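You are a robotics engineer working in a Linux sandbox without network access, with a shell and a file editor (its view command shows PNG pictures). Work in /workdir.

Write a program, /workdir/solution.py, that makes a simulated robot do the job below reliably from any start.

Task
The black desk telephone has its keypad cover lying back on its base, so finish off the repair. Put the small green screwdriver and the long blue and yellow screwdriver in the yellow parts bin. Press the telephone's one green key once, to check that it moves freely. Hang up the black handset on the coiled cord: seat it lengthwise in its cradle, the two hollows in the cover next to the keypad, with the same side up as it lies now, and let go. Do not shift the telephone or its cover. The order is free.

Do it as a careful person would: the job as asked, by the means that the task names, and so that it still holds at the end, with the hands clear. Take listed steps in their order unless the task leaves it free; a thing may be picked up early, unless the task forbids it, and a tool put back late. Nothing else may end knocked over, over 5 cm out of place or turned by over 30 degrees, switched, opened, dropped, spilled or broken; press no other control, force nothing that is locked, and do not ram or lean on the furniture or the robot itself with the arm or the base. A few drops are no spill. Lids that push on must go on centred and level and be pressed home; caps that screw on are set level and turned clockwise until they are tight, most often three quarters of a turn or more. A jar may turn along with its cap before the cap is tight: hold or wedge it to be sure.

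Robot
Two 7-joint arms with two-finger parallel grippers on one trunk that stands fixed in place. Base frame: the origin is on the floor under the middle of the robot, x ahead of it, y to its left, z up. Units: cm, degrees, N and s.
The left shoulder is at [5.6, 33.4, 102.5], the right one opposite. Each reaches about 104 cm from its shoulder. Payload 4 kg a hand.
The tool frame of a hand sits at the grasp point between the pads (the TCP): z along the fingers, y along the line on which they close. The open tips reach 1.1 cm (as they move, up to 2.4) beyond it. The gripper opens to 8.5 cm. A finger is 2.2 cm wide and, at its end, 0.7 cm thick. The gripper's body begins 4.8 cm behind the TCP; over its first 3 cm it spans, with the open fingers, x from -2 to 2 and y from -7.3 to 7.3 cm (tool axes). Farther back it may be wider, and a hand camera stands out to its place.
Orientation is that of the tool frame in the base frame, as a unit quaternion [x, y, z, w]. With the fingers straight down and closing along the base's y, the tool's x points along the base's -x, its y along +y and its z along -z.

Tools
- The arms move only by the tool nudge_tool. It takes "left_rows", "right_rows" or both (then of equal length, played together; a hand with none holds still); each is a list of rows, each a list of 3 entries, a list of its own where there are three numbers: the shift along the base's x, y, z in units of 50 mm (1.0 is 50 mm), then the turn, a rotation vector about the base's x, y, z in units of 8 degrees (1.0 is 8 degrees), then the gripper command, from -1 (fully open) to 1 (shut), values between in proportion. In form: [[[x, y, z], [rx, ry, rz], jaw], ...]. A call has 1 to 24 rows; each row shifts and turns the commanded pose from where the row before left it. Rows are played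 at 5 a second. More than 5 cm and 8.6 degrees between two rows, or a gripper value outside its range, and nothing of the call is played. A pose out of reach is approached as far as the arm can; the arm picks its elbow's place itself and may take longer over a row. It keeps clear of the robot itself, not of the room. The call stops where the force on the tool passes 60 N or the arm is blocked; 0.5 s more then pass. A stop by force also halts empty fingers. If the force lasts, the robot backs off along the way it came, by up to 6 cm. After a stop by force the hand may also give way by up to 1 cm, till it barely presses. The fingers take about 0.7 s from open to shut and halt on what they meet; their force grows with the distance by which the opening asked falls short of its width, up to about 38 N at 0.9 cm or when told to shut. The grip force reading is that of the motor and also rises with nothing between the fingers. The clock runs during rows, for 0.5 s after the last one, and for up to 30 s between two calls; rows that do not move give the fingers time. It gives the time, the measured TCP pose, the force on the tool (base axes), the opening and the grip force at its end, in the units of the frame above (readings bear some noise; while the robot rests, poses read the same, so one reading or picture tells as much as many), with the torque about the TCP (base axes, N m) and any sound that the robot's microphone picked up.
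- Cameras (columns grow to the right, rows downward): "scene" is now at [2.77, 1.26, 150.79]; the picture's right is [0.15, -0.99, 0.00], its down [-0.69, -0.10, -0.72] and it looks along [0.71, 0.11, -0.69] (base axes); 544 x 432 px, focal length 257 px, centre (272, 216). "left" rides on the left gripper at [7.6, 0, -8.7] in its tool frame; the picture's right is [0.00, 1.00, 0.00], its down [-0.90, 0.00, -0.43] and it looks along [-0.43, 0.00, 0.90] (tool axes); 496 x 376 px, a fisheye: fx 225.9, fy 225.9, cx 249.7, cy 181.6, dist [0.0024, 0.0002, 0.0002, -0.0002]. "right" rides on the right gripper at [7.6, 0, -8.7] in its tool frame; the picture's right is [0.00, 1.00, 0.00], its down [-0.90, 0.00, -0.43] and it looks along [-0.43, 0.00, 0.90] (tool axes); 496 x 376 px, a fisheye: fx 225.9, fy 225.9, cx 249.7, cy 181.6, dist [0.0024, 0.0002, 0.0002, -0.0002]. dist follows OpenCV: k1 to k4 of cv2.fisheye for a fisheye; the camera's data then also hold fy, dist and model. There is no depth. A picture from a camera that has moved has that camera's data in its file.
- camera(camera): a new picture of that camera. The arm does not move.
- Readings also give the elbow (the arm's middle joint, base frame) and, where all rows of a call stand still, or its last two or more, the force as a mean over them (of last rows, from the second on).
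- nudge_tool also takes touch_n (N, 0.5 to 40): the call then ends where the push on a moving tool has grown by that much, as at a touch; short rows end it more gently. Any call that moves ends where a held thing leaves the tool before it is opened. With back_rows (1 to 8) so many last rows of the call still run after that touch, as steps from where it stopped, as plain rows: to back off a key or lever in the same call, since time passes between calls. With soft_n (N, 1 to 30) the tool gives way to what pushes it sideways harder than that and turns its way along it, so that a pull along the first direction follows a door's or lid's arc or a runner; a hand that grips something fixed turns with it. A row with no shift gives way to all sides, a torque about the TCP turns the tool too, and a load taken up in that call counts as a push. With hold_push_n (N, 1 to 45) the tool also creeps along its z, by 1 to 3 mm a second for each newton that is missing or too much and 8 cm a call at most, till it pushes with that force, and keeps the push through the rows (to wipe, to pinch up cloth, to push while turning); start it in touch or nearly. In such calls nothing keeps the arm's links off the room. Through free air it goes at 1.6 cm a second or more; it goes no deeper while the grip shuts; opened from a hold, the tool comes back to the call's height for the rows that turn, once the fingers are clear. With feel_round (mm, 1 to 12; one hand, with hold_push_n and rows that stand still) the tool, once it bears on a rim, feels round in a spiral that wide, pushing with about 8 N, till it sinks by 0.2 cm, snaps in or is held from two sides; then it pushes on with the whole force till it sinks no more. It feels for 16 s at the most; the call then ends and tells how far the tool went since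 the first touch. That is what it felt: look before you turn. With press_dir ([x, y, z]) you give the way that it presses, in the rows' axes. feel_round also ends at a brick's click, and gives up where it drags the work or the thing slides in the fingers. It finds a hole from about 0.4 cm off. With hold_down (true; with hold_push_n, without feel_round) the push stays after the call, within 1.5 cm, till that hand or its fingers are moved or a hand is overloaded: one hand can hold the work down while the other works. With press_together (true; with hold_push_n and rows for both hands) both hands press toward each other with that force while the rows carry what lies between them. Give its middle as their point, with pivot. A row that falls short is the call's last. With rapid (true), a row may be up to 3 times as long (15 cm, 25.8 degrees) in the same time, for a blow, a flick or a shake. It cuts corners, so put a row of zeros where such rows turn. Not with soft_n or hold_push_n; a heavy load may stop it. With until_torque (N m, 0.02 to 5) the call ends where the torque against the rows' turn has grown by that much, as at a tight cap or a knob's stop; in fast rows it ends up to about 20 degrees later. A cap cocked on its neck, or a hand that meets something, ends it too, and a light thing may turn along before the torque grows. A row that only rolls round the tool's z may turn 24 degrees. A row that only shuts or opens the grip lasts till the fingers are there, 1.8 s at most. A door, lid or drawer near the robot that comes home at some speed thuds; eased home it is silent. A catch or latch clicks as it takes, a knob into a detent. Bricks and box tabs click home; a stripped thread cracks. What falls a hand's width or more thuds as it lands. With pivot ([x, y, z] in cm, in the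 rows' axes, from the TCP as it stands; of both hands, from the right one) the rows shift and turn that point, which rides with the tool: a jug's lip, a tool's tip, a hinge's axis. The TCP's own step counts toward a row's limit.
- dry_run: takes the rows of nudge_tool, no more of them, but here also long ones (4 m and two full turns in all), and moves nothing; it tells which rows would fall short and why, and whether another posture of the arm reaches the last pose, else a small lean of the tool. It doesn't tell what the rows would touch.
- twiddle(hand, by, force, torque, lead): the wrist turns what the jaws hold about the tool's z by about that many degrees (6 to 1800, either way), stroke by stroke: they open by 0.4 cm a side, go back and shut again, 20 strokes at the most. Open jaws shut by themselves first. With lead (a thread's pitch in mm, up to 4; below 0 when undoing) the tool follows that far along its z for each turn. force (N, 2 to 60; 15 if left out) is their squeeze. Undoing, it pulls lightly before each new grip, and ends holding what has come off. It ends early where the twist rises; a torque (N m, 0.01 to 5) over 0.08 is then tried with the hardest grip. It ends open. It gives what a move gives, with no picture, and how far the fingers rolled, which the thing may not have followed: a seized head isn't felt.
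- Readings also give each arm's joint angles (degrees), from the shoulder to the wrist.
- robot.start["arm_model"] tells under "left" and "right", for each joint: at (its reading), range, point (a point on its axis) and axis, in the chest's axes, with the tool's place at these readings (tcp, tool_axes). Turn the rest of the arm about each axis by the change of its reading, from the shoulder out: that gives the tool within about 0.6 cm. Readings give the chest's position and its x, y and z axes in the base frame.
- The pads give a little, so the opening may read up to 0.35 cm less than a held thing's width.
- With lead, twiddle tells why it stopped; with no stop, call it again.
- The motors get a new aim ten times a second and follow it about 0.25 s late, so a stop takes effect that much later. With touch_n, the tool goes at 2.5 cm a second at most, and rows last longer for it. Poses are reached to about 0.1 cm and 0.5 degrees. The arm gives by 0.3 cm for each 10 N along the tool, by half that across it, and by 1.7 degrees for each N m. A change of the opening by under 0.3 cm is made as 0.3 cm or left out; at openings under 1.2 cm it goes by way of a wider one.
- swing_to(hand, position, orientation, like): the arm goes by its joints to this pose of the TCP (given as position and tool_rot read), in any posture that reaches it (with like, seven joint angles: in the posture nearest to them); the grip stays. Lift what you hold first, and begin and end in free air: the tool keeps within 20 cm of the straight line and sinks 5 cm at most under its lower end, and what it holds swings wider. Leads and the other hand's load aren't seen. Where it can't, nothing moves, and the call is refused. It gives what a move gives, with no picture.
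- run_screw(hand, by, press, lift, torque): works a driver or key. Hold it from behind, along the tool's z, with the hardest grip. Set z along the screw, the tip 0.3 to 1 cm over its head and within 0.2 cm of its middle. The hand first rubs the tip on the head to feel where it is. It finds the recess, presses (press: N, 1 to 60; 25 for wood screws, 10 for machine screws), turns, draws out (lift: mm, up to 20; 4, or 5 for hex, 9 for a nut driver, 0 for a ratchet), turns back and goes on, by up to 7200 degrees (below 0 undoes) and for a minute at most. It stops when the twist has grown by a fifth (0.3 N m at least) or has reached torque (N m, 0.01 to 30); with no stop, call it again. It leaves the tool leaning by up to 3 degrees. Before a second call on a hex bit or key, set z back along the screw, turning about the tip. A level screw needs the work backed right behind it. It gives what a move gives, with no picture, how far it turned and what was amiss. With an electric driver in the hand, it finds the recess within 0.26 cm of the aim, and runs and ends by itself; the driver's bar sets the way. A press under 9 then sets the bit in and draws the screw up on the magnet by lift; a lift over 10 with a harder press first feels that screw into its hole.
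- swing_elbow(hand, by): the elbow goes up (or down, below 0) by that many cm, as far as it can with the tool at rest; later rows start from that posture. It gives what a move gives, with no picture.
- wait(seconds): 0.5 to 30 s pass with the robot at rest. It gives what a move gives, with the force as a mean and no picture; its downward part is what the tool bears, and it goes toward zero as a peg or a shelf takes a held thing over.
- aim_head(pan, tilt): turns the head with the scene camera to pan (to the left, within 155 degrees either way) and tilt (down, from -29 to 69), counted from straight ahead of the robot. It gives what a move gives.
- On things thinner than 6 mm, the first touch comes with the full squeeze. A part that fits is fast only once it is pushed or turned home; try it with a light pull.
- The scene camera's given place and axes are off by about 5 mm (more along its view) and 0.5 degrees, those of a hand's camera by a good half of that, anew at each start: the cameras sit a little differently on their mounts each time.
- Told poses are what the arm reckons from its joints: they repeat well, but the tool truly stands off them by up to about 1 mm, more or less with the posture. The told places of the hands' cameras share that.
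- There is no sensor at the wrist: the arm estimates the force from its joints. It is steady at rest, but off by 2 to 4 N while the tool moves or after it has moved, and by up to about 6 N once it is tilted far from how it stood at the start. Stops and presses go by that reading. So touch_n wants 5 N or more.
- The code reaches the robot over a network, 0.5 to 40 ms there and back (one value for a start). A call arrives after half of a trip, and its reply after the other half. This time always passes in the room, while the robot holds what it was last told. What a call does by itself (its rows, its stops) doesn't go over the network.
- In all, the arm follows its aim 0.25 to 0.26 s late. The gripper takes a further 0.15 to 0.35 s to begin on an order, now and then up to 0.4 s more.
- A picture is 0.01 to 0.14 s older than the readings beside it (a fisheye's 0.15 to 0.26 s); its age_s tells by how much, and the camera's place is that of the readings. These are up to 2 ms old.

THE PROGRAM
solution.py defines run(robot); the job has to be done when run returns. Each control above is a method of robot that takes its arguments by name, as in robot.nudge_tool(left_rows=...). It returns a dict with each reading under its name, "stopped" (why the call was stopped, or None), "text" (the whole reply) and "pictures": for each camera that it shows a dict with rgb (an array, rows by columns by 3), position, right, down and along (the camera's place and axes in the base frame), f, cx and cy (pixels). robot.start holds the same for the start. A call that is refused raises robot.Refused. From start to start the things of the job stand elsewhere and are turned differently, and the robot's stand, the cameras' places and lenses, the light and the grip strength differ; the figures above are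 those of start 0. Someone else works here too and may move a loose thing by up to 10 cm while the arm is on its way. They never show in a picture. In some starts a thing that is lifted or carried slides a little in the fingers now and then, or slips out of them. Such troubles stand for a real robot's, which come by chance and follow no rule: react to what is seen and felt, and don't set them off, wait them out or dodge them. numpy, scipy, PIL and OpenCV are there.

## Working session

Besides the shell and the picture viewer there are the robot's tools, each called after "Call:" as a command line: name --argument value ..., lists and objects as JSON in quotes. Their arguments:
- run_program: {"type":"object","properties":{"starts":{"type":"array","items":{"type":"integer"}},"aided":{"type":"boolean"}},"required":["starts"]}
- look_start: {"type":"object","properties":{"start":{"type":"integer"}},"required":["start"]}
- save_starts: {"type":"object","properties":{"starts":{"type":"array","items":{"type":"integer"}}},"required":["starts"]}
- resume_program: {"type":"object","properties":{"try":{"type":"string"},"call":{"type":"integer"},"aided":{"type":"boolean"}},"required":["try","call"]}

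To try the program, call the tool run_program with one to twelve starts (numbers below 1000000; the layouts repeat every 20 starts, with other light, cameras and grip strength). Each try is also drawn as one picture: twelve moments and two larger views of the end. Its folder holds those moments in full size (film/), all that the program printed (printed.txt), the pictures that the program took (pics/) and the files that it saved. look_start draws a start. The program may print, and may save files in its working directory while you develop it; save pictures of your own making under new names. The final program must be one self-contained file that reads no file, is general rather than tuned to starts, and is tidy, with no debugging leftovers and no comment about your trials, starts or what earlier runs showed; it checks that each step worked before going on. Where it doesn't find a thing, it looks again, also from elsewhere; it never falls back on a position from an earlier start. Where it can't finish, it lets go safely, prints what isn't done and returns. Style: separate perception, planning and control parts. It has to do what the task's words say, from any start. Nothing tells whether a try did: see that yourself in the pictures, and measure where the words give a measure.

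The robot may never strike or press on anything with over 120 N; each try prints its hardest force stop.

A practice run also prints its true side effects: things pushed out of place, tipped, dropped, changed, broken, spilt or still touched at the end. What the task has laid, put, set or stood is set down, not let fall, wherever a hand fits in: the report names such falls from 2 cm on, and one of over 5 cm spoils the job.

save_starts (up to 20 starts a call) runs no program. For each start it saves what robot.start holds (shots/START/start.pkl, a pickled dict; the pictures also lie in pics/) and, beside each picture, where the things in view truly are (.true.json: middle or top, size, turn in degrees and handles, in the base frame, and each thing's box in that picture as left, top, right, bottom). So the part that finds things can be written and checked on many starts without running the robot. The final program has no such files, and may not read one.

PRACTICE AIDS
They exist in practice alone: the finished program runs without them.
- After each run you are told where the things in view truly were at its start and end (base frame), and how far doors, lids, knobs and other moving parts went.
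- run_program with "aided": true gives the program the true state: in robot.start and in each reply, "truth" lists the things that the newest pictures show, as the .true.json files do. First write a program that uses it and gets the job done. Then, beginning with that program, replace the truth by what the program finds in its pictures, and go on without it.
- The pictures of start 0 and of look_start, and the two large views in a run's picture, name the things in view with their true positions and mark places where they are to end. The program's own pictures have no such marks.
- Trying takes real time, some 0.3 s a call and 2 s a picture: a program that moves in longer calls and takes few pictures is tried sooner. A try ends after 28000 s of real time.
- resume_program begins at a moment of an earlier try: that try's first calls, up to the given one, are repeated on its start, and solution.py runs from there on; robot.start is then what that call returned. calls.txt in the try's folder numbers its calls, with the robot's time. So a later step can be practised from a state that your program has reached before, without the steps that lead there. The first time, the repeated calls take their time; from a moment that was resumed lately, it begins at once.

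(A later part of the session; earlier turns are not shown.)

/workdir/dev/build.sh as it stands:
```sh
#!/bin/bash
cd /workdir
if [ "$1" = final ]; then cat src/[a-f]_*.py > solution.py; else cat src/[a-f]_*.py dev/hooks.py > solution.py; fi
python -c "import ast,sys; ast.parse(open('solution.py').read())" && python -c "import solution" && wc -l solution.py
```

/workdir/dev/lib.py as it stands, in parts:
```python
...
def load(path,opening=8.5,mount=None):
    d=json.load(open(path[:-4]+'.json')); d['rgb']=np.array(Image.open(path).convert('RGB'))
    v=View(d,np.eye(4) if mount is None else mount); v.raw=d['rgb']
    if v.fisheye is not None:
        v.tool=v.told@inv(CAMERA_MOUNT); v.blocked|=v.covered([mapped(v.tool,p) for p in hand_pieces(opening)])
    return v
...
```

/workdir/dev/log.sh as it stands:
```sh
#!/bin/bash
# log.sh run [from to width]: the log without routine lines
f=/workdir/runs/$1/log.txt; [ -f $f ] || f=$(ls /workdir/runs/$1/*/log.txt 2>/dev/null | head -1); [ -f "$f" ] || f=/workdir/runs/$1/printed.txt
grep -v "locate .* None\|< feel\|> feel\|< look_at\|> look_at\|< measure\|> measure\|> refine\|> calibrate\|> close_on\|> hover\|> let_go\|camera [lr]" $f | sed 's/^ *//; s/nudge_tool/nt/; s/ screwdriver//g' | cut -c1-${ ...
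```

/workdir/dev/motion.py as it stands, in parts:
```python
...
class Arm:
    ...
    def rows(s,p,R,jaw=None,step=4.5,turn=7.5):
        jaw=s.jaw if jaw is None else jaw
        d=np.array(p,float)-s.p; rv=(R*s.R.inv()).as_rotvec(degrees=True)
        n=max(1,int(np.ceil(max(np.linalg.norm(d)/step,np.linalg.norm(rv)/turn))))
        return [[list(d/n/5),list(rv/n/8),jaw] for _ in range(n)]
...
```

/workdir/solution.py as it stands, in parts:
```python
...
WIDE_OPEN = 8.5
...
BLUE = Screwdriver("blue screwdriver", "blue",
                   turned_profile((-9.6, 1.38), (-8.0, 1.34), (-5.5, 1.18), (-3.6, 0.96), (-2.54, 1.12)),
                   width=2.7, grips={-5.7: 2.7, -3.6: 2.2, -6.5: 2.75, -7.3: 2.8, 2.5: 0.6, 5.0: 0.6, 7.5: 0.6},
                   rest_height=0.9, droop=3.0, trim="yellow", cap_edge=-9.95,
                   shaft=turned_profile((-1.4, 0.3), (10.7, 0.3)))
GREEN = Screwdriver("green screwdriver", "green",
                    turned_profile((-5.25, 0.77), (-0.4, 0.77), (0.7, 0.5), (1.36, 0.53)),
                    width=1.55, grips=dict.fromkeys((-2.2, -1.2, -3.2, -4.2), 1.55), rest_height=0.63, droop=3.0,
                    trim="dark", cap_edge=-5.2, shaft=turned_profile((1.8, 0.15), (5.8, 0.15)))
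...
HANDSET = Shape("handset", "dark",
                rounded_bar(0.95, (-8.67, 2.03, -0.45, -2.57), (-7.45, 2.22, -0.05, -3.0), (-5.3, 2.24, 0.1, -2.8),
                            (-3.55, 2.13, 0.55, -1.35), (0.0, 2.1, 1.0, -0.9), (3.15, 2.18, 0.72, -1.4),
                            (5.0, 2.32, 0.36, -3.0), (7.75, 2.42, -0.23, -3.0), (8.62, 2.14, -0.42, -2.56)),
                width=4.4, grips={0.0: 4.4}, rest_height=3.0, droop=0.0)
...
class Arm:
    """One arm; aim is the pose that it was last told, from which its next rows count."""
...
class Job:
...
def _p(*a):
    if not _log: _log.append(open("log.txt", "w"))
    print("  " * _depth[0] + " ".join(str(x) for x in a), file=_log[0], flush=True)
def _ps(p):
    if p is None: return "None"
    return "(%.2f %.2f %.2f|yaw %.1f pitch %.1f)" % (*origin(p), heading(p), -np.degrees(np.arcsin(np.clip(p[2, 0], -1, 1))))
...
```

```bash
cd /workdir && dev/log.sh 024_start34 191 290 185 | grep -v "parts bin\|swing_to"
```

```text
> hang_up
> pick_up handset function
> find handset
locate handset (40.82 7.00 78.00|yaw -104.4 pitch -0.0)
locate blue (61.18 23.08 76.20|yaw 72.2 pitch 3.0)
locate green (55.72 19.63 75.93|yaw -97.4 pitch 3.0)
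locate handset (40.80 6.95 78.00|yaw -104.3 pitch -0.0)
< refine Grasp('left', 0.0, 0, -6) open 7.0 cost 0.02 tool (40.78 6.88 78.71|yaw -104.3 pitch 6.0)
#161 nt L t=740 rows 3 at [40.84, 6.93, 95.29] F [-1.8, 2.4, 0.8] w 7.03 j3 -3
#162 nt L t=741 rows 5 at [40.72, 6.98, 86.67] F [-0.7, 1.0, 1.5] w 7.03 j3 -1
locate handset (40.75 6.93 78.00|yaw -104.4 pitch -0.0)
< refine Grasp('left', 0.0, 0, -6) open 7.0 cost 0.02 tool (40.73 6.86 78.71|yaw -104.4 pitch 6.0)
#165 nt L t=746 rows 1 at [40.7, 6.92, 86.76] F [-0.8, 0.8, 1.3] w 7.03 j3 -1
< hover_over Grasp('left', 0.0, 0, -6) open 7.0 cost 0.02 tool (40.73 6.86 78.71|yaw -104.4 pitch 6.0)
#166 nt L t=752 rows 23 at [40.69, 6.87, 78.09] F [-1.0, -0.6, 1.9] w 7.03 j3 -1
#169 nt L t=754 rows 1 at [40.69, 6.88, 78.71] F [-0.5, 0.6, 0.7] w 7.03 j3 -1
#170 nt L t=756 rows 3 at [40.68, 6.81, 78.75] F [-0.3, 0.7, -0.9] w 4.43 j3 -1 | telep [-0.0, 0.0, 1.8] span 4.0
< close_on True
#171 nt L t=758 rows 7 at [40.69, 6.83, 86.34] F [-0.8, -0.1, -1.1] w 1.91 j3 -3 STOPPED row 7 (left hand): the held thing left the tool; the commanded p | telep [1.5, -0.1, 9.2] span 4
! pick_up: it slipped out of the fingers
! hang_up: it slipped out of the fingers
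> recover
#173 nt L t=762 rows 3 at [40.68, 6.83, 86.34] F [-0.2, -1.0, -1.1] w 6.01 j3 -3
#174 nt L t=764 rows 8 at [40.78, 6.87, 95.26] F [-0.3, 1.6, -0.7] w 6.01 j3 -4
#175 nt L t=765 rows 3 at [40.67, 6.87, 95.25] F [-1.0, 0.9, 0.7] w 8.48 j3 -4
> hang_up
> pick_up handset function
> find handset
locate handset (40.64 6.26 78.00|yaw -105.8 pitch -0.0)
locate blue (60.84 23.18 76.20|yaw 74.4 pitch 3.0)
locate green (55.59 19.71 75.93|yaw -99.4 pitch 3.0)
locate handset (40.64 6.27 78.00|yaw -105.7 pitch -0.0)
< refine Grasp('left', 0.0, 0, -12) open 7.0 cost 0.06 tool (40.60 6.13 78.70|yaw -105.7 pitch 12.0)
#182 nt L t=787 rows 3 at [40.63, 6.13, 95.32] F [-2.3, 0.9, 0.4] w 6.99 j3 -2
#183 nt L t=789 rows 5 at [40.61, 6.15, 86.67] F [-1.1, 1.4, 1.3] w 6.99 j3 -2
locate handset (40.63 6.25 78.00|yaw -105.9 pitch -0.0)
< refine Grasp('left', 0.0, 0, -12) open 7.0 cost 0.06 tool (40.59 6.11 78.70|yaw -105.9 pitch 12.0)
#186 nt L t=795 rows 1 at [40.58, 6.14, 86.72] F [-2.3, 0.9, 1.0] w 6.99 j3 -2
< hover_over Grasp('left', 0.0, 0, -12) open 7.0 cost 0.06 tool (40.59 6.11 78.70|yaw -105.9 pitch 12.0)
#187 nt L t=800 rows 23 at [40.56, 6.26, 78.12] F [-1.4, -1.5, 0.7] w 6.99 j3 0
#190 nt L t=802 rows 1 at [40.56, 6.14, 78.79] F [-1.7, 1.6, 0.3] w 6.99 j3 0
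#191 nt L t=804 rows 3 at [40.55, 6.15, 78.78] F [-1.8, 1.2, 0.1] w 4.43 j3 0 | telep [0.2, -0.0, 1.8] span 4.0
< close_on True
#192 nt L t=806 rows 7 at [40.57, 6.14, 86.67] F [-1.0, -0.2, -2.2] w 4.43 j3 -2 | telep [0.2, 0.0, 1.8] span 4.0
fit_held [0.5s] told (40.61 6.28 86.00|yaw -105.8 pitch -0.3) fitted (40.57 6.21 86.00|yaw -105.8 pitch -0.3) rel (0.08 -0.02 0.00|yaw 0.0 pitch 0.0) fit 0.93
> carry (45.40 -2.29 89.49|yaw 45.0 pitch 7.0)
#195 nt L t=812 rows 18 at [43.34, 1.24, 88.26] F [-1.8, 1.9, -2.3] w 4.43 j3 16 | telep [0.2, -0.1, 1.8] span 7.3
#196 nt L t=816 rows 14 at [45.35, -2.25, 89.42] F [0.0, 1.7, -1.6] w 4.43 j3 29 | telep [0.2, -0.1, 1.8] span 5.6
#197 swing_elbow L t=817 at [45.39, -2.29, 89.5] F [-0.8, 0.4, -0.6] w 4.43 j3 23 | telep [0.2, 0.0, 1.8] span 5.6
fit_held [0.6s] told (45.39 -2.31 88.75|yaw 45.4 pitch -5.2) fitted (45.33 -2.30 88.75|yaw 45.2 pitch -5.2) rel (-0.04 0.04 0.00|yaw -0.2 pitch -0.0) fit 0.91
phone (57.94 -12.82 75.00|yaw -45.0 pitch -0.0) keys 17 {'left': [0.08, 0.07, 0.02, -0.02, 0.15, -0.2], 'right': [-0.42, -0.0, 0.73, -0.23, 0.07, 0.03]}
> carry (53.24 -10.07 89.49|yaw 45.2 pitch 7.0)
#200 nt L t=820 rows 6 at [53.2, -10.01, 89.36] F [-0.7, 0.0, -2.6] w 4.43 j3 22 | telep [0.2, -0.0, 1.7] span 5.6
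> seat_handset (53.24 -10.07 81.49|yaw 45.2 pitch 7.0)
#201 nt L t=824 rows 16 at [53.23, -10.08, 83.47] F [0.2, 0.7, 0.8] w 4.43 j3 21 | telep [0.3, -0.1, 1.9] span 6.0
> press (53.24 -10.07 81.49|yaw 45.2 pitch 7.0) [0.0, 0.0, -1.0] array(15,) 6.00
#202 nt L t=825 rows 3 at [53.24, -10.07, 83.07] F [-1.3, 0.4, 0.0] w 4.43 j3 21 | telep [0.2, -0.1, 1.9] span 6.0
#203 nt L t=826 rows 3 at [53.23, -10.07, 82.85] F [0.3, 1.3, 0.3] w 4.43 j3 21 | telep [0.2, -0.1, 1.8] span 6.0
#204 nt L t=827 rows 3 at [53.22, -10.06, 82.64] F [0.5, -0.8, 0.2] w 4.43 j3 21 | telep [0.2, -0.1, 1.8] span 6.0
#205 nt L t=828 rows 3 at [53.22, -10.07, 82.45] F [-0.6, 0.8, 0.0] w 4.43 j3 21 | telep [0.3, -0.1, 1.8] span 6.0
#206 nt L t=830 rows 3 at [53.2, -10.06, 82.23] F [0.7, 0.3, 0.0] w 4.43 j3 21 | telep [0.3, -0.0, 1.8] span 6.1
#207 nt L t=831 rows 3 at [53.22, -10.07, 82.06] F [1.3, 0.1, 0.9] w 4.43 j3 21 | telep [0.3, -0.1, 1.8] span 6.1
#208 nt L t=832 rows 3 at [53.21, -10.07, 81.88] F [0.3, 0.1, 0.3] w 4.43 j3 21 | telep [0.3, -0.1, 1.9] span 6.0
#209 nt L t=833 rows 3 at [53.22, -10.09, 81.69] F [0.1, 0.1, 0.0] w 4.43 j3 21 heard: click | telep [0.3, -0.1, 1.9] span 6.0
#210 nt L t=834 rows 3 at [53.27, -10.14, 81.59] F [-1.0, 1.1, 4.4] w 4.43 j3 20 | telep [0.2, -0.1, 1.9] span 5.8
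< press True
#211 nt L t=836 rows 3 at [53.24, -10.08, 81.43] F [0.1, -0.3, 0.6] w 6.05 j3 21
< seat_handset True
#212 nt L t=839 rows 12 at [53.21, -10.12, 95.25] F [-0.5, 0.6, -0.6] w 6.05 j3 21
#213 nt L t=840 rows 3 at [53.22, -10.01, 95.24] F [-0.1, 0.6, -1.1] w 8.53 j3 21
> check_cradle
```

```bash
cd /workdir && for f in runs/*/log.txt runs/01*/printed.txt; do grep -H "left the tool" $f | sed 's/runs\///; s/\/log.txt: */ /; s/\/printed.txt: */ /; s/STOPPED.*commanded//' | cut -c1-200; done; grep -c "" runs/*/calls.txt | tail -5
```

```text
019_start24 #126 nudge_tool L t=276 rows 7 at [64.07, 17.26, 82.37] F [-0.4, 0.4, 0.2] w 0.00 j3 -3  p | green [3.7, -0.1, 7.2] span 2.1
019_start24 #149 nudge_tool L t=330 rows 7 at [64.61, 16.97, 82.91] F [-0.4, 1.9, 0.7] w 0.00 j3 -1  p | green [3.0, 1.3, 7.6] span 2.7
021_start33 #176 nudge_tool L t=422 rows 18 at [46.39, 6.5, 89.4] F [-0.2, -0.2, -0.4] w 3.36 j3 6  
021_start34 #96 nudge_tool R t=244 rows 7 at [73.8, -14.96, 85.72] F [-0.8, -0.5, -1.0] w 0.00 j3 -3  
021_start34 #119 nudge_tool R t=292 rows 7 at [73.28, -15.55, 84.83] F [0.7, 1.0, -0.6] w 0.00 j3 -3  
021_start47 #126 nudge_tool L t=306 rows 7 at [76.57, 18.61, 84.52] F [1.9, 0.2, -0.7] w 0.00 j3 1  p | blue  [-8.0, 2.0, 6.5] span 5.2
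024_start34 #171 nudge_tool L t=758 rows 7 at [40.69, 6.83, 86.34] F [-0.8, -0.1, -1.1] w 1.91 j3 -3  p | telep [1.5, -0.1, 9.2] span 4.0
011_start1 #91 nudge_tool L t=197 rows 14 at [66.38, 28.73, 92.88] F [-1.4, -0.3, 0.2] w 0.00 j3 -12  pose is now the measured one
011_start1 ! carry: the left arm did not get through: stopped in row 10 (left hand): the held thing left the tool; the commanded pose is now the measured one
011_start1 ! lower_into_bin: the left arm did not get through: stopped in row 10 (left hand): the held thing left the tool; the commanded pose is now the measured one
011_start1 ! stow: the left arm did not get through: stopped in row 10 (left hand): the held thing left the tool; the commanded pose is now the measured one
011_start1 Could not put the blue screwdriver in the bin: the left arm did not get through: stopped in row 10 (left hand): the held thing left the tool; the commanded pose is now the measured one
012_start1 move t 198.2 [69.3, 22.77, 92.9] 0.0 18.0 stopped in row 1 (left hand): the held thing left the tool; the commanded pose is now the measured one
013_start1 t 229.3 0.0 [-5.2, 5.7, -10.0] (138.0, 46, np.float64(5.2)) stopped in row 1 (left hand): the held thing left the tool; the commanded pose is now the measured one
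014_start1 #23 nudge_tool L t=278 rows 7 at [75.68, 10.24, 83.14] F [-2.5, 0.4, 1.1] w 0.00 j3 0  pose is now the measured one
014_start1 ! pick_up: the left arm did not get through: stopped in row 5 (left hand): the held thing left the tool; the commanded pose is now the measured one
014_start1 ! stow: the left arm did not get through: stopped in row 5 (left hand): the held thing left the tool; the commanded pose is now the measured one
014_start1 Could not blue: the left arm did not get through: stopped in row 5 (left hand): the held thing left the tool; the commanded pose is now the measured one
017_start20 #61 nudge_tool R t=144 rows 7 at [85.06, -4.89, 85.24] F [-0.5, -1.9, 1.8] w 0.00 j3 -0  pose is now the measured one | blue  [-9.6, 0.4, 5.2] span 4.0
018_start20 up [85.02, -4.86, 81.87] [-0.7, -2.8, 1.2] 0.0 25.1 stopped in row 3 (right hand): the held thing left the tool; the commanded pose is now the measured one ([79.4, -8.3, 75.9], -132.0, 90,
runs/023_start45/calls.txt:191
runs/023_start46/calls.txt:201
runs/023_start54/calls.txt:161
runs/023_start57/calls.txt:181
runs/024_start34/calls.txt:341
```

```bash
cd /workdir && cat > dev/dropper.py <<'E'


# ---- development only: drops a load once at a random point of its way ----
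_jobs = []
_init = Job.__init__
def _init2(self, robot):
    _init(self, robot); _jobs.append(self)
    seed = int(np.asarray(robot.start["pictures"]["scene"]["rgb"], np.int64).sum()) + SEED
    rng = np.random.default_rng(seed)
    self._left = {s: rng.uniform(*r) for s, r in WAYS().items()}
    _p("drops", {s.name: round(v, 1) for s, v in self._left.items()})
Job.__init__ = _init2
_play = Arm.play
def _play2(self, rows, **options):
    job = _jobs[-1]; load = job.load
    if load is None or load.arm is not self or load.shape not in job._left or "touch_n" in options or load.grasp.on_shaft:
        return _play(self, rows, **options)
    for k, row in enumerate(rows):
        job._left[load.shape] -= 5 * norm(row[0])
        if job._left[load.shape] < 0:
            del job._left[load.shape]
            _play(self, rows[:k + 1], **options)
            _p("! DROP", load.shape.name, _ps(load.pose))
            jaw = 1.0 - 2.0 * (load.grasp.width + 0.5) / WIDE_OPEN
            _play(self, [[[0, 0, 0], [0, 0, 0], jaw]] * 5)
            _play(self, [[[0, 0, 0], [0, 0, 0], 1.0]] * 3)
            self.readings["stopped"] = "the held thing left the tool"
            return self.readings["stopped"]
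    return _play(self, rows, **options)
Arm.play = _play2
SEED = 0
WAYS = lambda: {GREEN: (6, 32), BLUE: (6, 30), HANDSET: (6, 33)}
E
dev/build.sh && cat dev/dropper.py >> solution.py && python -c "import solution"
```

```text
1963 solution.py
```

Call:
run_program --starts '[60,61,62,63,64,65,66,67]' --aided true

```text
start 60: the program ran to its end; ended at 510 s after 228 calls; force stops 0; side effects: blue screwdriver was let fall 3 cm into its place; picture: runs/025_start60/film.png
truly, at the start (base frame, cm): green screwdriver middle [78.2, 17.9, 75.6], turned 23.0 degrees; parts bin middle [71.1, 32.9, 81.2], turned -45.0 degrees; blue screwdriver middle [80.1, -7.6, 75.9], turned -141.0 degrees; telephone handset middle [51.4, 17.6, 77.0], turned 166.0 degrees; handset cradle top [64.0, 0.7, 77.7], turned -45.0 degrees; coiled cord middle [56.9, 21.1, 75.5]
truly, at the end (base frame, cm): green screwdriver middle [70.2, 28.4, 76.0], turned 9.0 degrees; parts bin middle [71.1, 32.9, 81.2], turned -45.0 degrees; blue screwdriver middle [69.4, 33.1, 76.3], turned -165.0 degrees; speaker key middle [68.3, -11.3, 78.2], slid to -0.0 (shut 0.0, open 0.2); telephone handset middle [63.9, 0.7, 79.7], turned -46.0 degrees; handset cradle top [63.9, 0.8, 77.7], turned -45.0 degrees
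truly, parts that move: speaker key slides from 0 (shut) to 2 (open) mm: -0 at the start, -0 to 1.5 on the way, -0 at the end; hold key slides from 0 (shut) to 2 (open) mm: -0 at the start, -0 to -0 on the way, -0 at the end; two key slides from 0 (shut) to 2 (open) mm: -0 at the start, -0 to -0 on the way, -0 at the end; memory one key slides from 0 (shut) to 2 (open) mm: -0 at the start, -0 to -0 on the way, -0 at the end; mute key slides from 0 (shut) to 2 (open) mm: -0 at the start, -0 to -0 on the way, -0 at the end; three key slides from 0 (shut) to 2 (open) mm: -0 at the start, -0 to -0 on the way, -0 at the end; exit key slides from 0 (shut) to 2 (open) mm: -0 at the start, -0 to -0 on the way, -0 at the end; one key slides from 0 (shut) to 2 (open) mm: -0 at the start, -0 to -0 on the way, -0 at the end
Could not put the blue screwdriver in the bin: it slipped out of the fingers
Could not hang up the handset: it slipped out of the fingers
Could not hang up the handset: it slipped out of the fingers
Done.
cpu 131 s

start 61: the program ran to its end; ended at 685 s after 271 calls; force stops 0; side effects: green screwdriver was dropped, not set down; green screwdriver was let fall 9 cm into its place; picture: runs/025_start61/film.png
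truly, at the start (base frame, cm): parts bin middle [64.0, 32.9, 81.2], turned -45.0 degrees; blue screwdriver middle [73.1, -7.6, 75.9], turned -141.0 degrees; telephone handset middle [44.3, 17.6, 77.0], turned 166.0 degrees; handset cradle top [56.9, 0.8, 77.7], turned -45.0 degrees; strip of black tape middle [37.7, 5.1, 75.0], turned -45.0 degrees; coiled cord middle [49.8, 21.1, 75.5]; telephone cover middle [61.5, -2.2, 78.0], turned -45.0 degrees
truly, at the end (base frame, cm): green screwdriver middle [54.4, 32.2, 79.3], turned -136.0 degrees; parts bin middle [64.0, 32.9, 81.3], turned -45.0 degrees; blue screwdriver middle [64.3, 33.2, 76.3], turned 14.0 degrees; speaker key middle [61.2, -11.3, 78.2], slid to -0.0 (shut 0.0, open 0.2); telephone handset middle [56.9, 0.6, 79.7], turned -44.0 degrees; handset cradle top [56.9, 0.8, 77.7], turned -45.0 degrees
truly, parts that move: speaker key slides from 0 (shut) to 2 (open) mm: -0 at the start, -0 to 1.5 on the way, -0 at the end; mute key slides from 0 (shut) to 2 (open) mm: -0 at the start, -0 to -0 on the way, -0 at the end; hold key slides from 0 (shut) to 2 (open) mm: -0 at the start, -0 to -0 on the way, -0 at the end; one key slides from 0 (shut) to 2 (open) mm: -0 at the start, -0 to -0 on the way, -0 at the end; two key slides from 0 (shut) to 2 (open) mm: -0 at the start, -0 to -0 on the way, -0 at the end; volume key slides from 0 (shut) to 2 (open) mm: -0 at the start, -0 to -0 on the way, -0 at the end; exit key slides from 0 (shut) to 2 (open) mm: -0 at the start, -0 to -0 on the way, -0 at the end; memory one key slides from 0 (shut) to 2 (open) mm: -0 at the start, -0 to -0 on the way, -0 at the end
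Could not put the green screwdriver in the bin: it slipped out of the fingers
Could not put the green screwdriver in the bin: no hand can take the green screwdriver where it lies
Could not put the green screwdriver in the bin: no hand can take the green screwdriver where it lies
Could not put the blue screwdriver in the bin: it slipped out of the fingers
Could not hang up the handset: it slipped out of the fingers
Could not put the green screwdriver in the bin: no hand can take the green screwdriver where it lies
Could not put the green screwdriver in the bin: no hand can take the green screwdriver where it lies
Could not put the green screwdriver in the bin: no hand can take the green screwdriver where it lies
Could not put the green screwdriver in the bin: no hand can take the green screwdriver where it lies
Could not put the green screwdriver in the bin: no hand can take the green screwdriver where it lies
Could not put the green screwdriver in the bin: no hand can take the green screwdriver where it lies
Not done: put the green screwdriver in the bin
cpu 260 s

start 62: the program ran to its end; ended at 717 s after 278 calls; force stops 0; side effects: green screwdriver was dropped, not set down; green screwdriver was let fall 10 cm into its place; picture: runs/025_start62/film.png
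truly, at the start (base frame, cm): green screwdriver middle [69.9, 17.7, 75.6], turned 135.0 degrees; parts bin middle [56.9, 25.8, 81.2], turned -45.0 degrees; blue screwdriver middle [66.0, -14.7, 75.9], turned -141.0 degrees; telephone handset middle [37.2, 10.6, 77.0], turned 166.0 degrees; handset cradle top [49.8, -6.3, 77.7], turned -45.0 degrees; star key middle [49.2, -13.5, 78.2], slid to -0.0 (shut 0.0, open 0.2); zero key middle [50.8, -15.1, 78.2], slid to -0.0 (shut 0.0, open 0.2); seven key middle [50.5, -12.2, 78.3], slid to -0.0 (shut 0.0, open 0.2); hash key middle [52.4, -16.7, 78.2], slid to -0.0 (shut 0.0, open 0.2); eight key middle [52.1, -13.8, 78.3], slid to -0.0 (shut 0.0, open 0.2); four key middle [51.8, -10.9, 78.5], slid to -0.0 (shut 0.0, open 0.2); nine key middle [53.7, -15.4, 78.3], slid to -0.0 (shut 0.0, open 0.2); five key middle [53.4, -12.5, 78.5], slid to -0.0 (shut 0.0, open 0.2); six key middle [55.0, -14.1, 78.5], slid to -0.0 (shut 0.0, open 0.2); one key middle [53.1, -9.7, 78.7], slid to -0.0 (shut 0.0, open 0.2); two key middle [54.7, -11.2, 78.7], slid to -0.0 (shut 0.0, open 0.2)
truly, at the end (base frame, cm): green screwdriver middle [62.8, 18.7, 75.6], turned -123.0 degrees; parts bin middle [56.9, 25.8, 81.3], turned -45.0 degrees; blue screwdriver middle [57.1, 26.1, 76.3], turned 20.0 degrees; speaker key middle [54.1, -18.4, 78.2], slid to -0.0 (shut 0.0, open 0.2); telephone handset middle [47.2, -4.5, 80.5], turned -46.0 degrees; handset cradle top [49.9, -6.3, 77.7], turned -46.0 degrees
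truly, parts that move: star key slides from 0 (shut) to 2 (open) mm: -0 at the start, -0 to -0 on the way, -0 at the end; zero key slides from 0 (shut) to 2 (open) mm: -0 at the start, -0 to -0 on the way, -0 at the end; seven key slides from 0 (shut) to 2 (open) mm: -0 at the start, -0 to -0 on the way, -0 at the end; hash key slides from 0 (shut) to 2 (open) mm: -0 at the start, -0 to -0 on the way, -0 at the end; eight key slides from 0 (shut) to 2 (open) mm: -0 at the start, -0 to -0 on the way, -0 at the end; four key slides from 0 (shut) to 2 (open) mm: -0 at the start, -0 to -0 on the way, -0 at the end; nine key slides from 0 (shut) to 2 (open) mm: -0 at the start, -0 to -0 on the way, -0 at the end; five key slides from 0 (shut) to 2 (open) mm: -0 at the start, -0 to -0 on the way, -0 at the end
Could not put the green screwdriver in the bin: it slipped out of the fingers
Could not put the green screwdriver in the bin: no hand can take the green screwdriver where it lies
Could not put the green screwdriver in the bin: no hand can take the green screwdriver where it lies
Could not put the blue screwdriver in the bin: it slipped out of the fingers
Could not hang up the handset: it slipped out of the fingers
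Could not hang up the handset: no hand can take the handset where it lies
Could not hang up the handset: no hand can take the handset where it lies
Could not put the green screwdriver in the bin: no hand can take the green screwdriver where it lies
Could not put the green screwdriver in the bin: no hand can take the green screwdriver where it lies
Could not put the green screwdriver in the bin: no hand can take the green screwdriver where it lies
Could not hang up the handset: no hand can take the handset where it lies
Could not hang up the handset: no hand can take the handset where it lies
Could not hang up the handset: no hand can take the handset where it lies
Could not put the green screwdriver in the bin: no hand can take the green screwdriver where it lies
Could not put the green screwdriver in the bin: no hand can take the green screwdriver where it lies
Could not put the green screwdriver in the bin: no hand can take the green screwdriver where it lies
Could not hang up the handset: no hand can take the handset where it lies
Could not hang up the handset: no hand can take the handset where it lies
Could not hang up the handset: no hand can take the handset where it lies
Not done: put the green screwdriver in the bin; hang up the handset
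cpu 274 s

start 63: the program ran to its end; ended at 727 s after 320 calls; force stops 0; side effects: blue screwdriver was let fall 3 cm into its place; picture: runs/025_start63/film.png
truly, at the start (base frame, cm): green screwdriver middle [78.4, 0.2, 75.6], turned 21.0 degrees; parts bin middle [67.5, 15.2, 81.2], turned -45.0 degrees; blue screwdriver middle [76.6, -25.3, 75.9], turned -141.0 degrees; telephone handset middle [47.8, 0.0, 77.0], turned 166.0 degrees; handset cradle top [60.4, -16.9, 77.7], turned -45.0 degrees; strip of black tape middle [41.2, -12.6, 75.0], turned -45.0 degrees; telephone cover middle [65.0, -19.8, 78.0], turned -45.0 degrees; telephone base middle [66.7, -18.3, 76.7], turned -46.0 degrees; coiled cord middle [53.4, 3.4, 75.5]
truly, at the end (base frame, cm): green screwdriver middle [64.4, 10.3, 76.0], turned -105.0 degrees; parts bin middle [67.5, 15.2, 81.2], turned -45.0 degrees; blue screwdriver middle [68.1, 16.4, 76.3], turned 80.0 degrees; speaker key middle [64.8, -29.0, 78.2], slid to -0.0 (shut 0.0, open 0.2); telephone handset middle [60.1, -16.9, 79.7], turned -45.0 degrees; handset cradle top [60.4, -16.9, 77.7], turned -45.0 degrees
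truly, parts that move: glue gun trigger slides from 0 (shut) to 11 (open) mm: -0 at the start, -0 to -0 on the way, -0 at the end; speaker key slides from 0 (shut) to 2 (open) mm: -0 at the start, -0 to 1.5 on the way, -0 at the end; mute key slides from 0 (shut) to 2 (open) mm: -0 at the start, -0 to -0 on the way, -0 at the end; volume key slides from 0 (shut) to 2 (open) mm: -0 at the start, -0 to -0 on the way, -0 at the end; hold key slides from 0 (shut) to 2 (open) mm: -0 at the start, -0 to -0 on the way, -0 at the end; exit key slides from 0 (shut) to 2 (open) mm: -0 at the start, -0 to -0 on the way, -0 at the end; one key slides from 0 (shut) to 2 (open) mm: -0 at the start, -0 to -0 on the way, -0 at the end; two key slides from 0 (shut) to 2 (open) mm: -0 at the start, -0 to -0 on the way, -0 at the end
Could not put the green screwdriver in the bin: it slipped out of the fingers
Could not put the blue screwdriver in the bin: it slipped out of the fingers
Could not hang up the handset: it slipped out of the fingers
Could not hang up the handset: it slipped out of the fingers
Done.
cpu 189 s

start 64: the program ran to its end; ended at 1282 s after 517 calls; force stops 0; side effects: screw was pushed out of place; picture: runs/025_start64/film.png
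truly, at the start (base frame, cm): green screwdriver middle [61.1, 13.7, 75.6], turned -131.0 degrees; parts bin middle [67.5, 36.4, 81.2], turned -45.0 degrees; blue screwdriver middle [76.6, -4.1, 75.9], turned -141.0 degrees; telephone handset middle [47.8, 21.2, 77.0], turned 166.0 degrees; handset cradle top [60.4, 4.3, 77.7], turned -45.0 degrees; coiled cord middle [53.4, 24.6, 75.5]
truly, at the end (base frame, cm): green screwdriver middle [63.0, 33.1, 76.0], turned -76.0 degrees; parts bin middle [67.4, 36.5, 81.2], turned -45.0 degrees; blue screwdriver middle [68.0, 37.5, 76.3], turned 79.0 degrees; speaker key middle [64.3, -8.2, 78.1], slid to -0.0 (shut 0.0, open 0.2); telephone handset middle [60.3, 4.2, 79.7], turned -44.0 degrees; handset cradle top [60.2, 4.0, 77.7], turned -47.0 degrees
truly, parts that move: speaker key slides from 0 (shut) to 2 (open) mm: -0 at the start, -0 to 1.5 on the way, -0 at the end; hold key slides from 0 (shut) to 2 (open) mm: -0 at the start, -0 to -0 on the way, -0 at the end; memory one key slides from 0 (shut) to 2 (open) mm: -0 at the start, -0 to -0 on the way, -0 at the end; two key slides from 0 (shut) to 2 (open) mm: -0 at the start, -0 to -0 on the way, -0 at the end; mute key slides from 0 (shut) to 2 (open) mm: -0 at the start, -0 to -0 on the way, -0 at the end; exit key slides from 0 (shut) to 2 (open) mm: -0 at the start, -0 to -0 on the way, -0 at the end; delete key slides from 0 (shut) to 2 (open) mm: -0 at the start, -0 to -0 on the way, -0 at the end; volume key slides from 0 (shut) to 2 (open) mm: -0 at the start, -0 to -0 on the way, -0 at the end
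Could not put the blue screwdriver in the bin: it slipped out of the fingers
Could not hang up the handset: it slipped out of the fingers
Could not hang up the handset: the handset does not show in the cradle
Could not hang up the handset: the handset is not to be seen
Could not hang up the handset: the handset is not to be seen
Could not hang up the handset: the handset is not to be seen
Could not hang up the handset: the handset is not to be seen
Could not hang up the handset: the handset is not to be seen
Could not hang up the handset: the handset is not to be seen
Could not hang up the handset: the handset is not to be seen
Not done: hang up the handset
cpu 500 s

start 65: the program ran to its end; ended at 959 s after 443 calls; force stops 0; side effects: handset was dropped, not set down; green screwdriver was dropped, not set down; green screwdriver was let fall 13 cm into its place; picture: runs/025_start65/film.png
truly, at the start (base frame, cm): green screwdriver middle [79.6, 20.9, 75.6], turned -1.0 degrees; parts bin middle [64.0, 25.8, 81.2], turned -45.0 degrees; blue screwdriver middle [73.1, -14.7, 75.9], turned -141.0 degrees; telephone handset middle [44.3, 10.5, 77.0], turned 166.0 degrees; handset cradle top [56.9, -6.3, 77.7], turned -45.0 degrees; seven key middle [57.6, -12.3, 78.3], slid to -0.0 (shut 0.0, open 0.2); four key middle [58.9, -11.0, 78.5], slid to -0.0 (shut 0.0, open 0.2); hash key middle [59.4, -16.7, 78.2], slid to -0.0 (shut 0.0, open 0.2); telephone cover middle [61.5, -9.3, 78.0], turned -45.0 degrees; strip of black tape middle [37.7, -2.0, 75.0], turned -45.0 degrees; telephone base middle [63.1, -7.8, 76.7], turned -46.0 degrees; coiled cord middle [49.8, 14.0, 75.5]; smartphone middle [73.7, -25.1, 79.5], turned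 -40.0 degrees
truly, at the end (base frame, cm): green screwdriver middle [66.0, 24.7, 76.0], turned 53.0 degrees; parts bin middle [64.0, 25.8, 81.2], turned -45.0 degrees; blue screwdriver middle [64.7, 26.5, 76.4], turned 14.0 degrees; speaker key middle [61.1, -18.5, 78.2], slid to -0.0 (shut 0.0, open 0.2); telephone handset middle [56.6, -6.2, 79.7], turned -47.0 degrees; handset cradle top [56.8, -6.3, 77.7], turned -46.0 degrees
truly, parts that move: seven key slides from 0 (shut) to 2 (open) mm: -0 at the start, -0 to -0 on the way, -0 at the end; four key slides from 0 (shut) to 2 (open) mm: -0 at the start, -0 to -0 on the way, -0 at the end; hash key slides from 0 (shut) to 2 (open) mm: -0 at the start, -0 to -0 on the way, -0 at the end; multimeter dial turns from 0 (shut) to 90 (open) degrees: -0 at the start, -0 to -0 on the way, -0 at the end; glue gun trigger slides from 0 (shut) to 11 (open) mm: -0 at the start, -0 to -0 on the way, -0 at the end; speaker key slides from 0 (shut) to 2 (open) mm: -0 at the start, -0 to 1.5 on the way, -0 at the end; memory one key slides from 0 (shut) to 2 (open) mm: -0 at the start, -0 to -0 on the way, -0 at the end; delete key slides from 0 (shut) to 2 (open) mm: -0 at the start, -0 to -0 on the way, -0 at the end
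Could not put the green screwdriver in the bin: it slipped out of the fingers
Could not put the blue screwdriver in the bin: it slipped out of the fingers
Could not hang up the handset: it slipped out of the fingers
Could not hang up the handset: the handset is not to be seen
Could not hang up the handset: the handset is not to be seen
Could not hang up the handset: the handset is not to be seen
Could not hang up the handset: the handset is not to be seen
Could not hang up the handset: the handset is not to be seen
Could not hang up the handset: the handset is not to be seen
Could not hang up the handset: the handset is not to be seen
Could not hang up the handset: the handset is not to be seen
Not done: hang up the handset
cpu 355 s

start 66: the program ran to its end; ended at 593 s after 248 calls; force stops 0; side effects: none; picture: runs/025_start66/film.png
truly, at the start (base frame, cm): green screwdriver middle [70.0, 5.5, 75.6], turned -71.0 degrees; parts bin middle [60.4, 22.3, 81.2], turned -45.0 degrees; blue screwdriver middle [69.5, -18.2, 75.9], turned -141.0 degrees; telephone handset middle [40.8, 7.0, 77.0], turned 166.0 degrees; handset cradle top [53.4, -9.8, 77.7], turned -45.0 degrees; telephone cover middle [57.9, -12.8, 78.0], turned -45.0 degrees; strip of black tape middle [34.1, -5.5, 75.0], turned -45.0 degrees; telephone base middle [59.6, -11.3, 76.7], turned -46.0 degrees; coiled cord middle [46.3, 10.5, 75.5]
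truly, at the end (base frame, cm): green screwdriver middle [53.6, 17.2, 79.7], turned -139.0 degrees; parts bin middle [60.4, 22.2, 81.3], turned -45.0 degrees; blue screwdriver middle [60.9, 23.6, 76.3], turned 15.0 degrees; speaker key middle [57.6, -21.9, 78.2], slid to -0.0 (shut 0.0, open 0.2); telephone handset middle [50.6, -8.7, 80.4], turned -47.0 degrees; handset cradle top [53.3, -9.8, 77.7], turned -45.0 degrees
truly, parts that move: glue gun trigger slides from 0 (shut) to 11 (open) mm: -0 at the start, -0 to -0 on the way, -0 at the end; speaker key slides from 0 (shut) to 2 (open) mm: -0 at the start, -0 to 1.5 on the way, -0 at the end; two key slides from 0 (shut) to 2 (open) mm: -0 at the start, -0 to -0 on the way, -0 at the end; memory one key slides from 0 (shut) to 2 (open) mm: -0 at the start, -0 to -0 on the way, -0 at the end; three key slides from 0 (shut) to 2 (open) mm: -0 at the start, -0 to -0 on the way, -0 at the end; hold key slides from 0 (shut) to 2 (open) mm: -0 at the start, -0 to -0 on the way, -0 at the end; five key slides from 0 (shut) to 2 (open) mm: -0 at the start, -0 to -0 on the way, -0 at the end; memory two key slides from 0 (shut) to 2 (open) mm: -0 at the start, -0 to -0 on the way, -0 at the end
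Could not put the green screwdriver in the bin: it slipped out of the fingers
Could not put the blue screwdriver in the bin: it slipped out of the fingers
Could not hang up the handset: it slipped out of the fingers
Could not hang up the handset: no hand can take the handset where it lies
Could not hang up the handset: no hand can take the handset where it lies
Could not hang up the handset: no hand can take the handset where it lies
Could not hang up the handset: no hand can take the handset where it lies
Could not hang up the handset: no hand can take the handset where it lies
Could not hang up the handset: no hand can take the handset where it lies
Could not hang up the handset: no hand can take the handset where it lies
Could not hang up the handset: no hand can take the handset where it lies
Not done: hang up the handset
cpu 184 s

start 67: the program ran to its end; ended at 1665 s after 823 calls; force stops 1, the hardest at 60 N; side effects: solder offcut was pushed out of place; picture: runs/025_start67/film.png
truly, at the start (base frame, cm): green screwdriver middle [76.4, 21.5, 75.6], turned 103.0 degrees; parts bin middle [67.5, 36.4, 81.2], turned -45.0 degrees; blue screwdriver middle [76.6, -4.1, 75.9], turned -141.0 degrees; telephone handset middle [47.8, 21.2, 77.0], turned 166.0 degrees; handset cradle top [60.4, 4.3, 77.7], turned -45.0 degrees; coiled cord middle [53.4, 24.6, 75.5]; star key middle [59.9, -2.9, 78.2], slid to -0.0 (shut 0.0, open 0.2); zero key middle [61.4, -4.5, 78.2], slid to -0.0 (shut 0.0, open 0.2); seven key middle [61.1, -1.6, 78.3], slid to -0.0 (shut 0.0, open 0.2); one key middle [63.7, 0.9, 78.7], slid to -0.0 (shut 0.0, open 0.2); strip of black tape middle [41.2, 8.6, 75.0], turned -45.0 degrees; telephone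 cover middle [65.0, 1.4, 78.0], turned -45.0 degrees; telephone base middle [66.7, 2.8, 76.7], turned -46.0 degrees
truly, at the end (base frame, cm): green screwdriver middle [62.8, 33.0, 76.0], turned -80.0 degrees; parts bin middle [67.5, 36.4, 81.3], turned -45.0 degrees; blue screwdriver middle [67.8, 36.3, 76.3], turned -104.0 degrees; speaker key middle [64.8, -7.8, 78.2], slid to -0.0 (shut 0.0, open 0.2); telephone handset middle [55.2, 17.6, 77.2], turned 21.0 degrees; handset cradle top [60.4, 4.3, 77.7], turned -45.0 degrees
truly, parts that move: star key slides from 0 (shut) to 2 (open) mm: -0 at the start, -0 to -0 on the way, -0 at the end; zero key slides from 0 (shut) to 2 (open) mm: -0 at the start, -0 to -0 on the way, -0 at the end; seven key slides from 0 (shut) to 2 (open) mm: -0 at the start, -0 to -0 on the way, -0 at the end; one key slides from 0 (shut) to 2 (open) mm: -0 at the start, -0 to -0 on the way, -0 at the end; multimeter dial turns from 0 (shut) to 90 (open) degrees: -0 at the start, -0 to -0 on the way, -0 at the end; speaker key slides from 0 (shut) to 2 (open) mm: -0 at the start, -0 to 1.5 on the way, -0 at the end; mute key slides from 0 (shut) to 2 (open) mm: -0 at the start, -0 to -0 on the way, -0 at the end; hold key slides from 0 (shut) to 2 (open) mm: -0 at the start, -0 to -0 on the way, -0 at the end
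Could not put the green screwdriver in the bin: it slipped out of the fingers
Could not put the blue screwdriver in the bin: it slipped out of the fingers
Could not hang up the handset: it slipped out of the fingers
Could not hang up the handset: the fingers did not get hold of the handset
Could not hang up the handset: the handset did not settle on the hook
Could not hang up the handset: the handset did not settle on the hook
Could not hang up the handset: the handset did not settle on the hook
Could not hang up the handset: the handset did not settle on the hook
Could not hang up the handset: the handset did not settle on the hook
Could not hang up the handset: the handset did not settle on the hook
Could not hang up the handset: the handset did not settle on the hook
Not done: hang up the handset
cpu 355 s
```

```bash
cd /workdir && dev/build.sh final && grep -c DROP solution.py; grep -H "DROP" runs/025_*/log.txt | sed 's/runs\/025_//; s/\/log.txt: */ /'; for s in 60 63; do echo == $s; dev/log.sh 025_start$s 1 600 200 | grep -n "into_bin\|fit_held.*\|DROP\|hover_over G\|left the" | sed 's/told.*rel/rel/' | cut -c1-150; done
```

```text
1857 solution.py
0
start60 ! DROP blue screwdriver (76.40 3.55 84.21|yaw -152.6 pitch 3.0)
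start60 ! DROP handset (53.36 13.07 87.35|yaw -33.0 pitch -5.0)
start61 ! DROP green screwdriver (66.79 26.67 89.70|yaw 20.3 pitch 3.9)
start61 ! DROP blue screwdriver (70.02 13.24 84.69|yaw -177.3 pitch 3.9)
start61 ! DROP handset (47.12 11.83 87.75|yaw -10.7 pitch -6.1)
start62 ! DROP green screwdriver (68.20 21.93 89.88|yaw 176.7 pitch -5.5)
start62 ! DROP blue screwdriver (64.91 -9.30 90.42|yaw -113.7 pitch 11.3)
start62 ! DROP handset (47.45 -4.25 88.79|yaw 45.4 pitch -5.0)
start63 ! DROP green screwdriver (78.13 0.07 82.79|yaw 20.8 pitch 2.6)
start63 ! DROP blue screwdriver (83.73 -21.61 92.20|yaw -58.0 pitch -13.3)
start63 ! DROP handset (48.04 -0.37 85.99|yaw -101.1 pitch 0.1)
start64 ! DROP blue screwdriver (76.61 -3.01 83.87|yaw -140.9 pitch 3.1)
start64 ! DROP handset (56.29 7.88 88.66|yaw 44.6 pitch -5.2)
start65 ! DROP green screwdriver (65.84 23.43 89.86|yaw 56.8 pitch 6.7)
start65 ! DROP blue screwdriver (68.66 2.75 84.22|yaw -170.8 pitch 3.6)
start65 ! DROP handset (56.68 -6.57 88.80|yaw 44.6 pitch -5.0)
start66 ! DROP green screwdriver (61.87 16.63 89.64|yaw 29.0 pitch 8.0)
start66 ! DROP blue screwdriver (77.99 -6.40 91.35|yaw -3.9 pitch -16.6)
start66 ! DROP handset (50.98 -7.83 88.83|yaw 45.0 pitch -5.1)
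start67 ! DROP green screwdriver (76.32 21.43 81.74|yaw 103.5 pitch 3.1)
start67 ! DROP blue screwdriver (72.00 14.84 84.54|yaw -174.3 pitch 3.8)
start67 ! DROP handset (49.21 17.92 86.94|yaw -55.5 pitch -3.3)
== 60
61:< hover_over Grasp('left', -1.2, 0, 6) open 3.0 cost 1.20 tool (76.74 17.33 77.53|yaw 22.9 pitch -6.0)
67:fit_held [0.2s] rel (0.08 0.09 0.00|yaw -0.0 pitch 0.0) fit 0.99
68:> lower_into_bin 3.50
69:into_bin Placement(0.30 tool (68.35 28.62 78.28|yaw 8.9 pitch -5.9) thing (69.83 28.57 76.39|yaw 7.3 pitch 3.0))
73:fit_held [0.3s] rel (-0.01 0.00 0.00|yaw -0.3 pitch 0.0) fit 0.99
75:into_bin Placement(0.31 tool (68.51 28.53 78.28|yaw 9.4 pitch -5.8) thing (69.98 28.50 76.39|yaw 7.6 pitch 3.0))
83:< lower_into_bin True
111:< hover_over Grasp('right', -6.5, 180, 30) open 3.5 cost 5.64 tool (84.48 -4.56 77.89|yaw 33.0 pitch -29.7)
116:fit_held [0.3s] rel (-0.13 0.38 -0.00|yaw 2.4 pitch -0.0) fit 0.99
117:> lower_into_bin 3.50
118:into_bin Placement(inf tool (65.16 31.37 78.28|yaw -171.4 pitch -30.3) thing (70.41 32.62 76.30|yaw 12.2 pitch 3.0))
119:< lower_into_bin False
125:! DROP blue (76.40 3.55 84.21|yaw -152.6 pitch 3.0)
159:< hover_over Grasp('left', -5.7, 180, 18) open 4.1 cost 0.37 tool (79.66 8.95 77.73|yaw -1.6 pitch -18.0)
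165:fit_held [0.2s] rel (-0.81 0.09 0.00|yaw 0.9 pitch 0.0) fit 0.85
166:> lower_into_bin 3.50
167:into_bin Placement(1.22 tool (74.68 34.79 78.24|yaw 16.2 pitch -17.9) thing (70.50 33.47 76.45|yaw -164.4 pitch 3.0))
171:fit_held [0.2s] rel (-0.28 -0.07 0.00|yaw -0.8 pitch 0.0) fit 0.85
173:into_bin Placement(1.38 tool (74.51 34.61 78.24|yaw 17.1 pitch -17.9) thing (70.60 33.37 76.47|yaw -164.4 pitch 3.0))
182:< lower_into_bin True
207:< hover_over Grasp('left', 0.0, 0, -6) open 7.0 cost 0.02 tool (51.27 17.59 78.71|yaw -104.1 pitch 6.0)
213:fit_held [0.4s] rel (-0.08 -0.03 0.00|yaw 0.1 pitch 0.0) fit 0.95
216:! DROP handset (53.36 13.07 87.35|yaw -33.0 pitch -5.0)
243:< hover_over Grasp('left', 0.0, 0, -6) open 7.0 cost 0.02 tool (54.02 13.20 78.71|yaw -32.4 pitch 6.0)
248:#182 nt L t=418 rows 7 at [54.1, 13.21, 85.72] F [0.1, -0.5, -1.6] w 2.44 j3 -0 STOPPED row 6 (left hand): the held thing left the tool; the comma
273:< hover_over Grasp('left', 0.0, 0, -6) open 7.0 cost 0.02 tool (53.88 12.17 78.71|yaw -37.5 pitch 6.0)
279:fit_held [10.2s] rel (-0.19 0.08 0.70|yaw -0.3 pitch 0.0) fit 0.86
282:fit_held [0.5s] rel (-0.01 -0.01 0.00|yaw 1.8 pitch 0.0) fit 0.92
== 63
65:< hover_over Grasp('right', -1.2, 0, 18) open 3.0 cost 1.26 tool (76.46 -0.62 77.65|yaw 20.5 pitch -18.0)
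71:! DROP green (78.13 0.07 82.79|yaw 20.8 pitch 2.6)
101:< hover_over Grasp('right', -1.2, 0, 18) open 3.0 cost 1.26 tool (77.12 -0.22 77.65|yaw 20.4 pitch -18.0)
126:< hover_over Grasp('left', -1.2, 0, 24) open 8.5 cost 3.46 tool (80.69 5.48 77.67|yaw 19.6 pitch -24.0)
140:fit_held [0.2s] rel (0.24 -0.02 0.00|yaw -1.5 pitch 0.0) fit 0.99
141:> lower_into_bin 3.50
142:into_bin Placement(0.67 tool (65.44 12.26 78.44|yaw -86.0 pitch -23.2) thing (65.01 9.96 76.42|yaw -92.8 pitch 3.0))
149:fit_held [0.2s] rel (0.01 -0.05 0.00|yaw 0.6 pitch 0.0) fit 0.99
151:into_bin Placement(0.66 tool (65.49 12.28 78.43|yaw -86.7 pitch -23.4) thing (65.00 9.97 76.42|yaw -92.8 pitch 3.0))
159:< lower_into_bin True
187:< hover_over Grasp('right', -6.5, 0, -12) open 3.5 cost 3.84 tool (81.37 -21.39 77.68|yaw -141.4 pitch 12.0)
192:fit_held [0.2s] rel (0.09 0.20 0.00|yaw 1.1 pitch -0.0) fit 0.99
193:> lower_into_bin 3.50
194:into_bin Placement(inf tool (62.02 12.51 78.35|yaw 16.2 pitch 12.0) thing (67.98 14.51 76.58|yaw 15.6 pitch 3.0))
195:< lower_into_bin False
203:! DROP blue (83.73 -21.61 92.20|yaw -58.0 pitch -13.3)
235:< hover_over Grasp('right', -3.6, 0, 6) open 3.6 cost 1.49 tool (81.83 -21.96 77.94|yaw -63.6 pitch -5.8)
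257:< hover_over Grasp('right', -3.6, 0, 6) open 3.0 cost 2.05 tool (82.40 -21.36 77.94|yaw -76.3 pitch -5.8)
262:fit_held [0.3s] rel (-0.31 -0.04 0.00|yaw -3.1 pitch 0.0) fit 0.88
263:> lower_into_bin 3.50
264:into_bin Placement(2.13 tool (65.70 12.19 78.41|yaw 80.6 pitch -4.4) thing (66.77 15.49 76.30|yaw 75.5 pitch 3.0))
271:fit_held [0.3s] rel (-0.04 -0.04 -0.00|yaw 0.1 pitch 0.0) fit 0.90
273:into_bin Placement(2.08 tool (65.74 12.28 78.39|yaw 80.2 pitch -4.4) thing (66.85 15.52 76.30|yaw 75.2 pitch 3.0))
284:< lower_into_bin True
309:< hover_over Grasp('right', 0.0, 0, -6) open 7.0 cost 0.02 tool (47.80 -0.25 78.71|yaw -104.4 pitch 6.0)
315:fit_held [0.7s] rel (-0.11 0.09 0.00|yaw 0.0 pitch 0.0) fit 0.94
318:! DROP handset (48.04 -0.37 85.99|yaw -101.1 pitch 0.1)
345:< hover_over Grasp('right', 0.0, 0, -6) open 7.0 cost 0.52 tool (47.81 -0.12 78.71|yaw -104.7 pitch 6.0)
351:fit_held [0.7s] rel (-0.18 -0.05 0.00|yaw 1.3 pitch -0.0) fit 0.94
353:#272 nt R t=633 rows 18 at [49.81, -4.1, 87.89] F [0.5, -0.4, -1.2] w 0.00 j3 -15 STOPPED row 13 (right hand): the held thing left the tool; the c
378:< hover_over Grasp('right', 0.0, 0, -6) open 7.0 cost 0.02 tool (48.48 -3.92 78.71|yaw -62.6 pitch 6.0)
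384:fit_held [0.6s] rel (-0.16 0.03 0.00|yaw -0.0 pitch 0.0) fit 0.89
389:fit_held [0.6s] rel (0.02 -0.03 -0.00|yaw -0.3 pitch -0.0) fit 0.88
```

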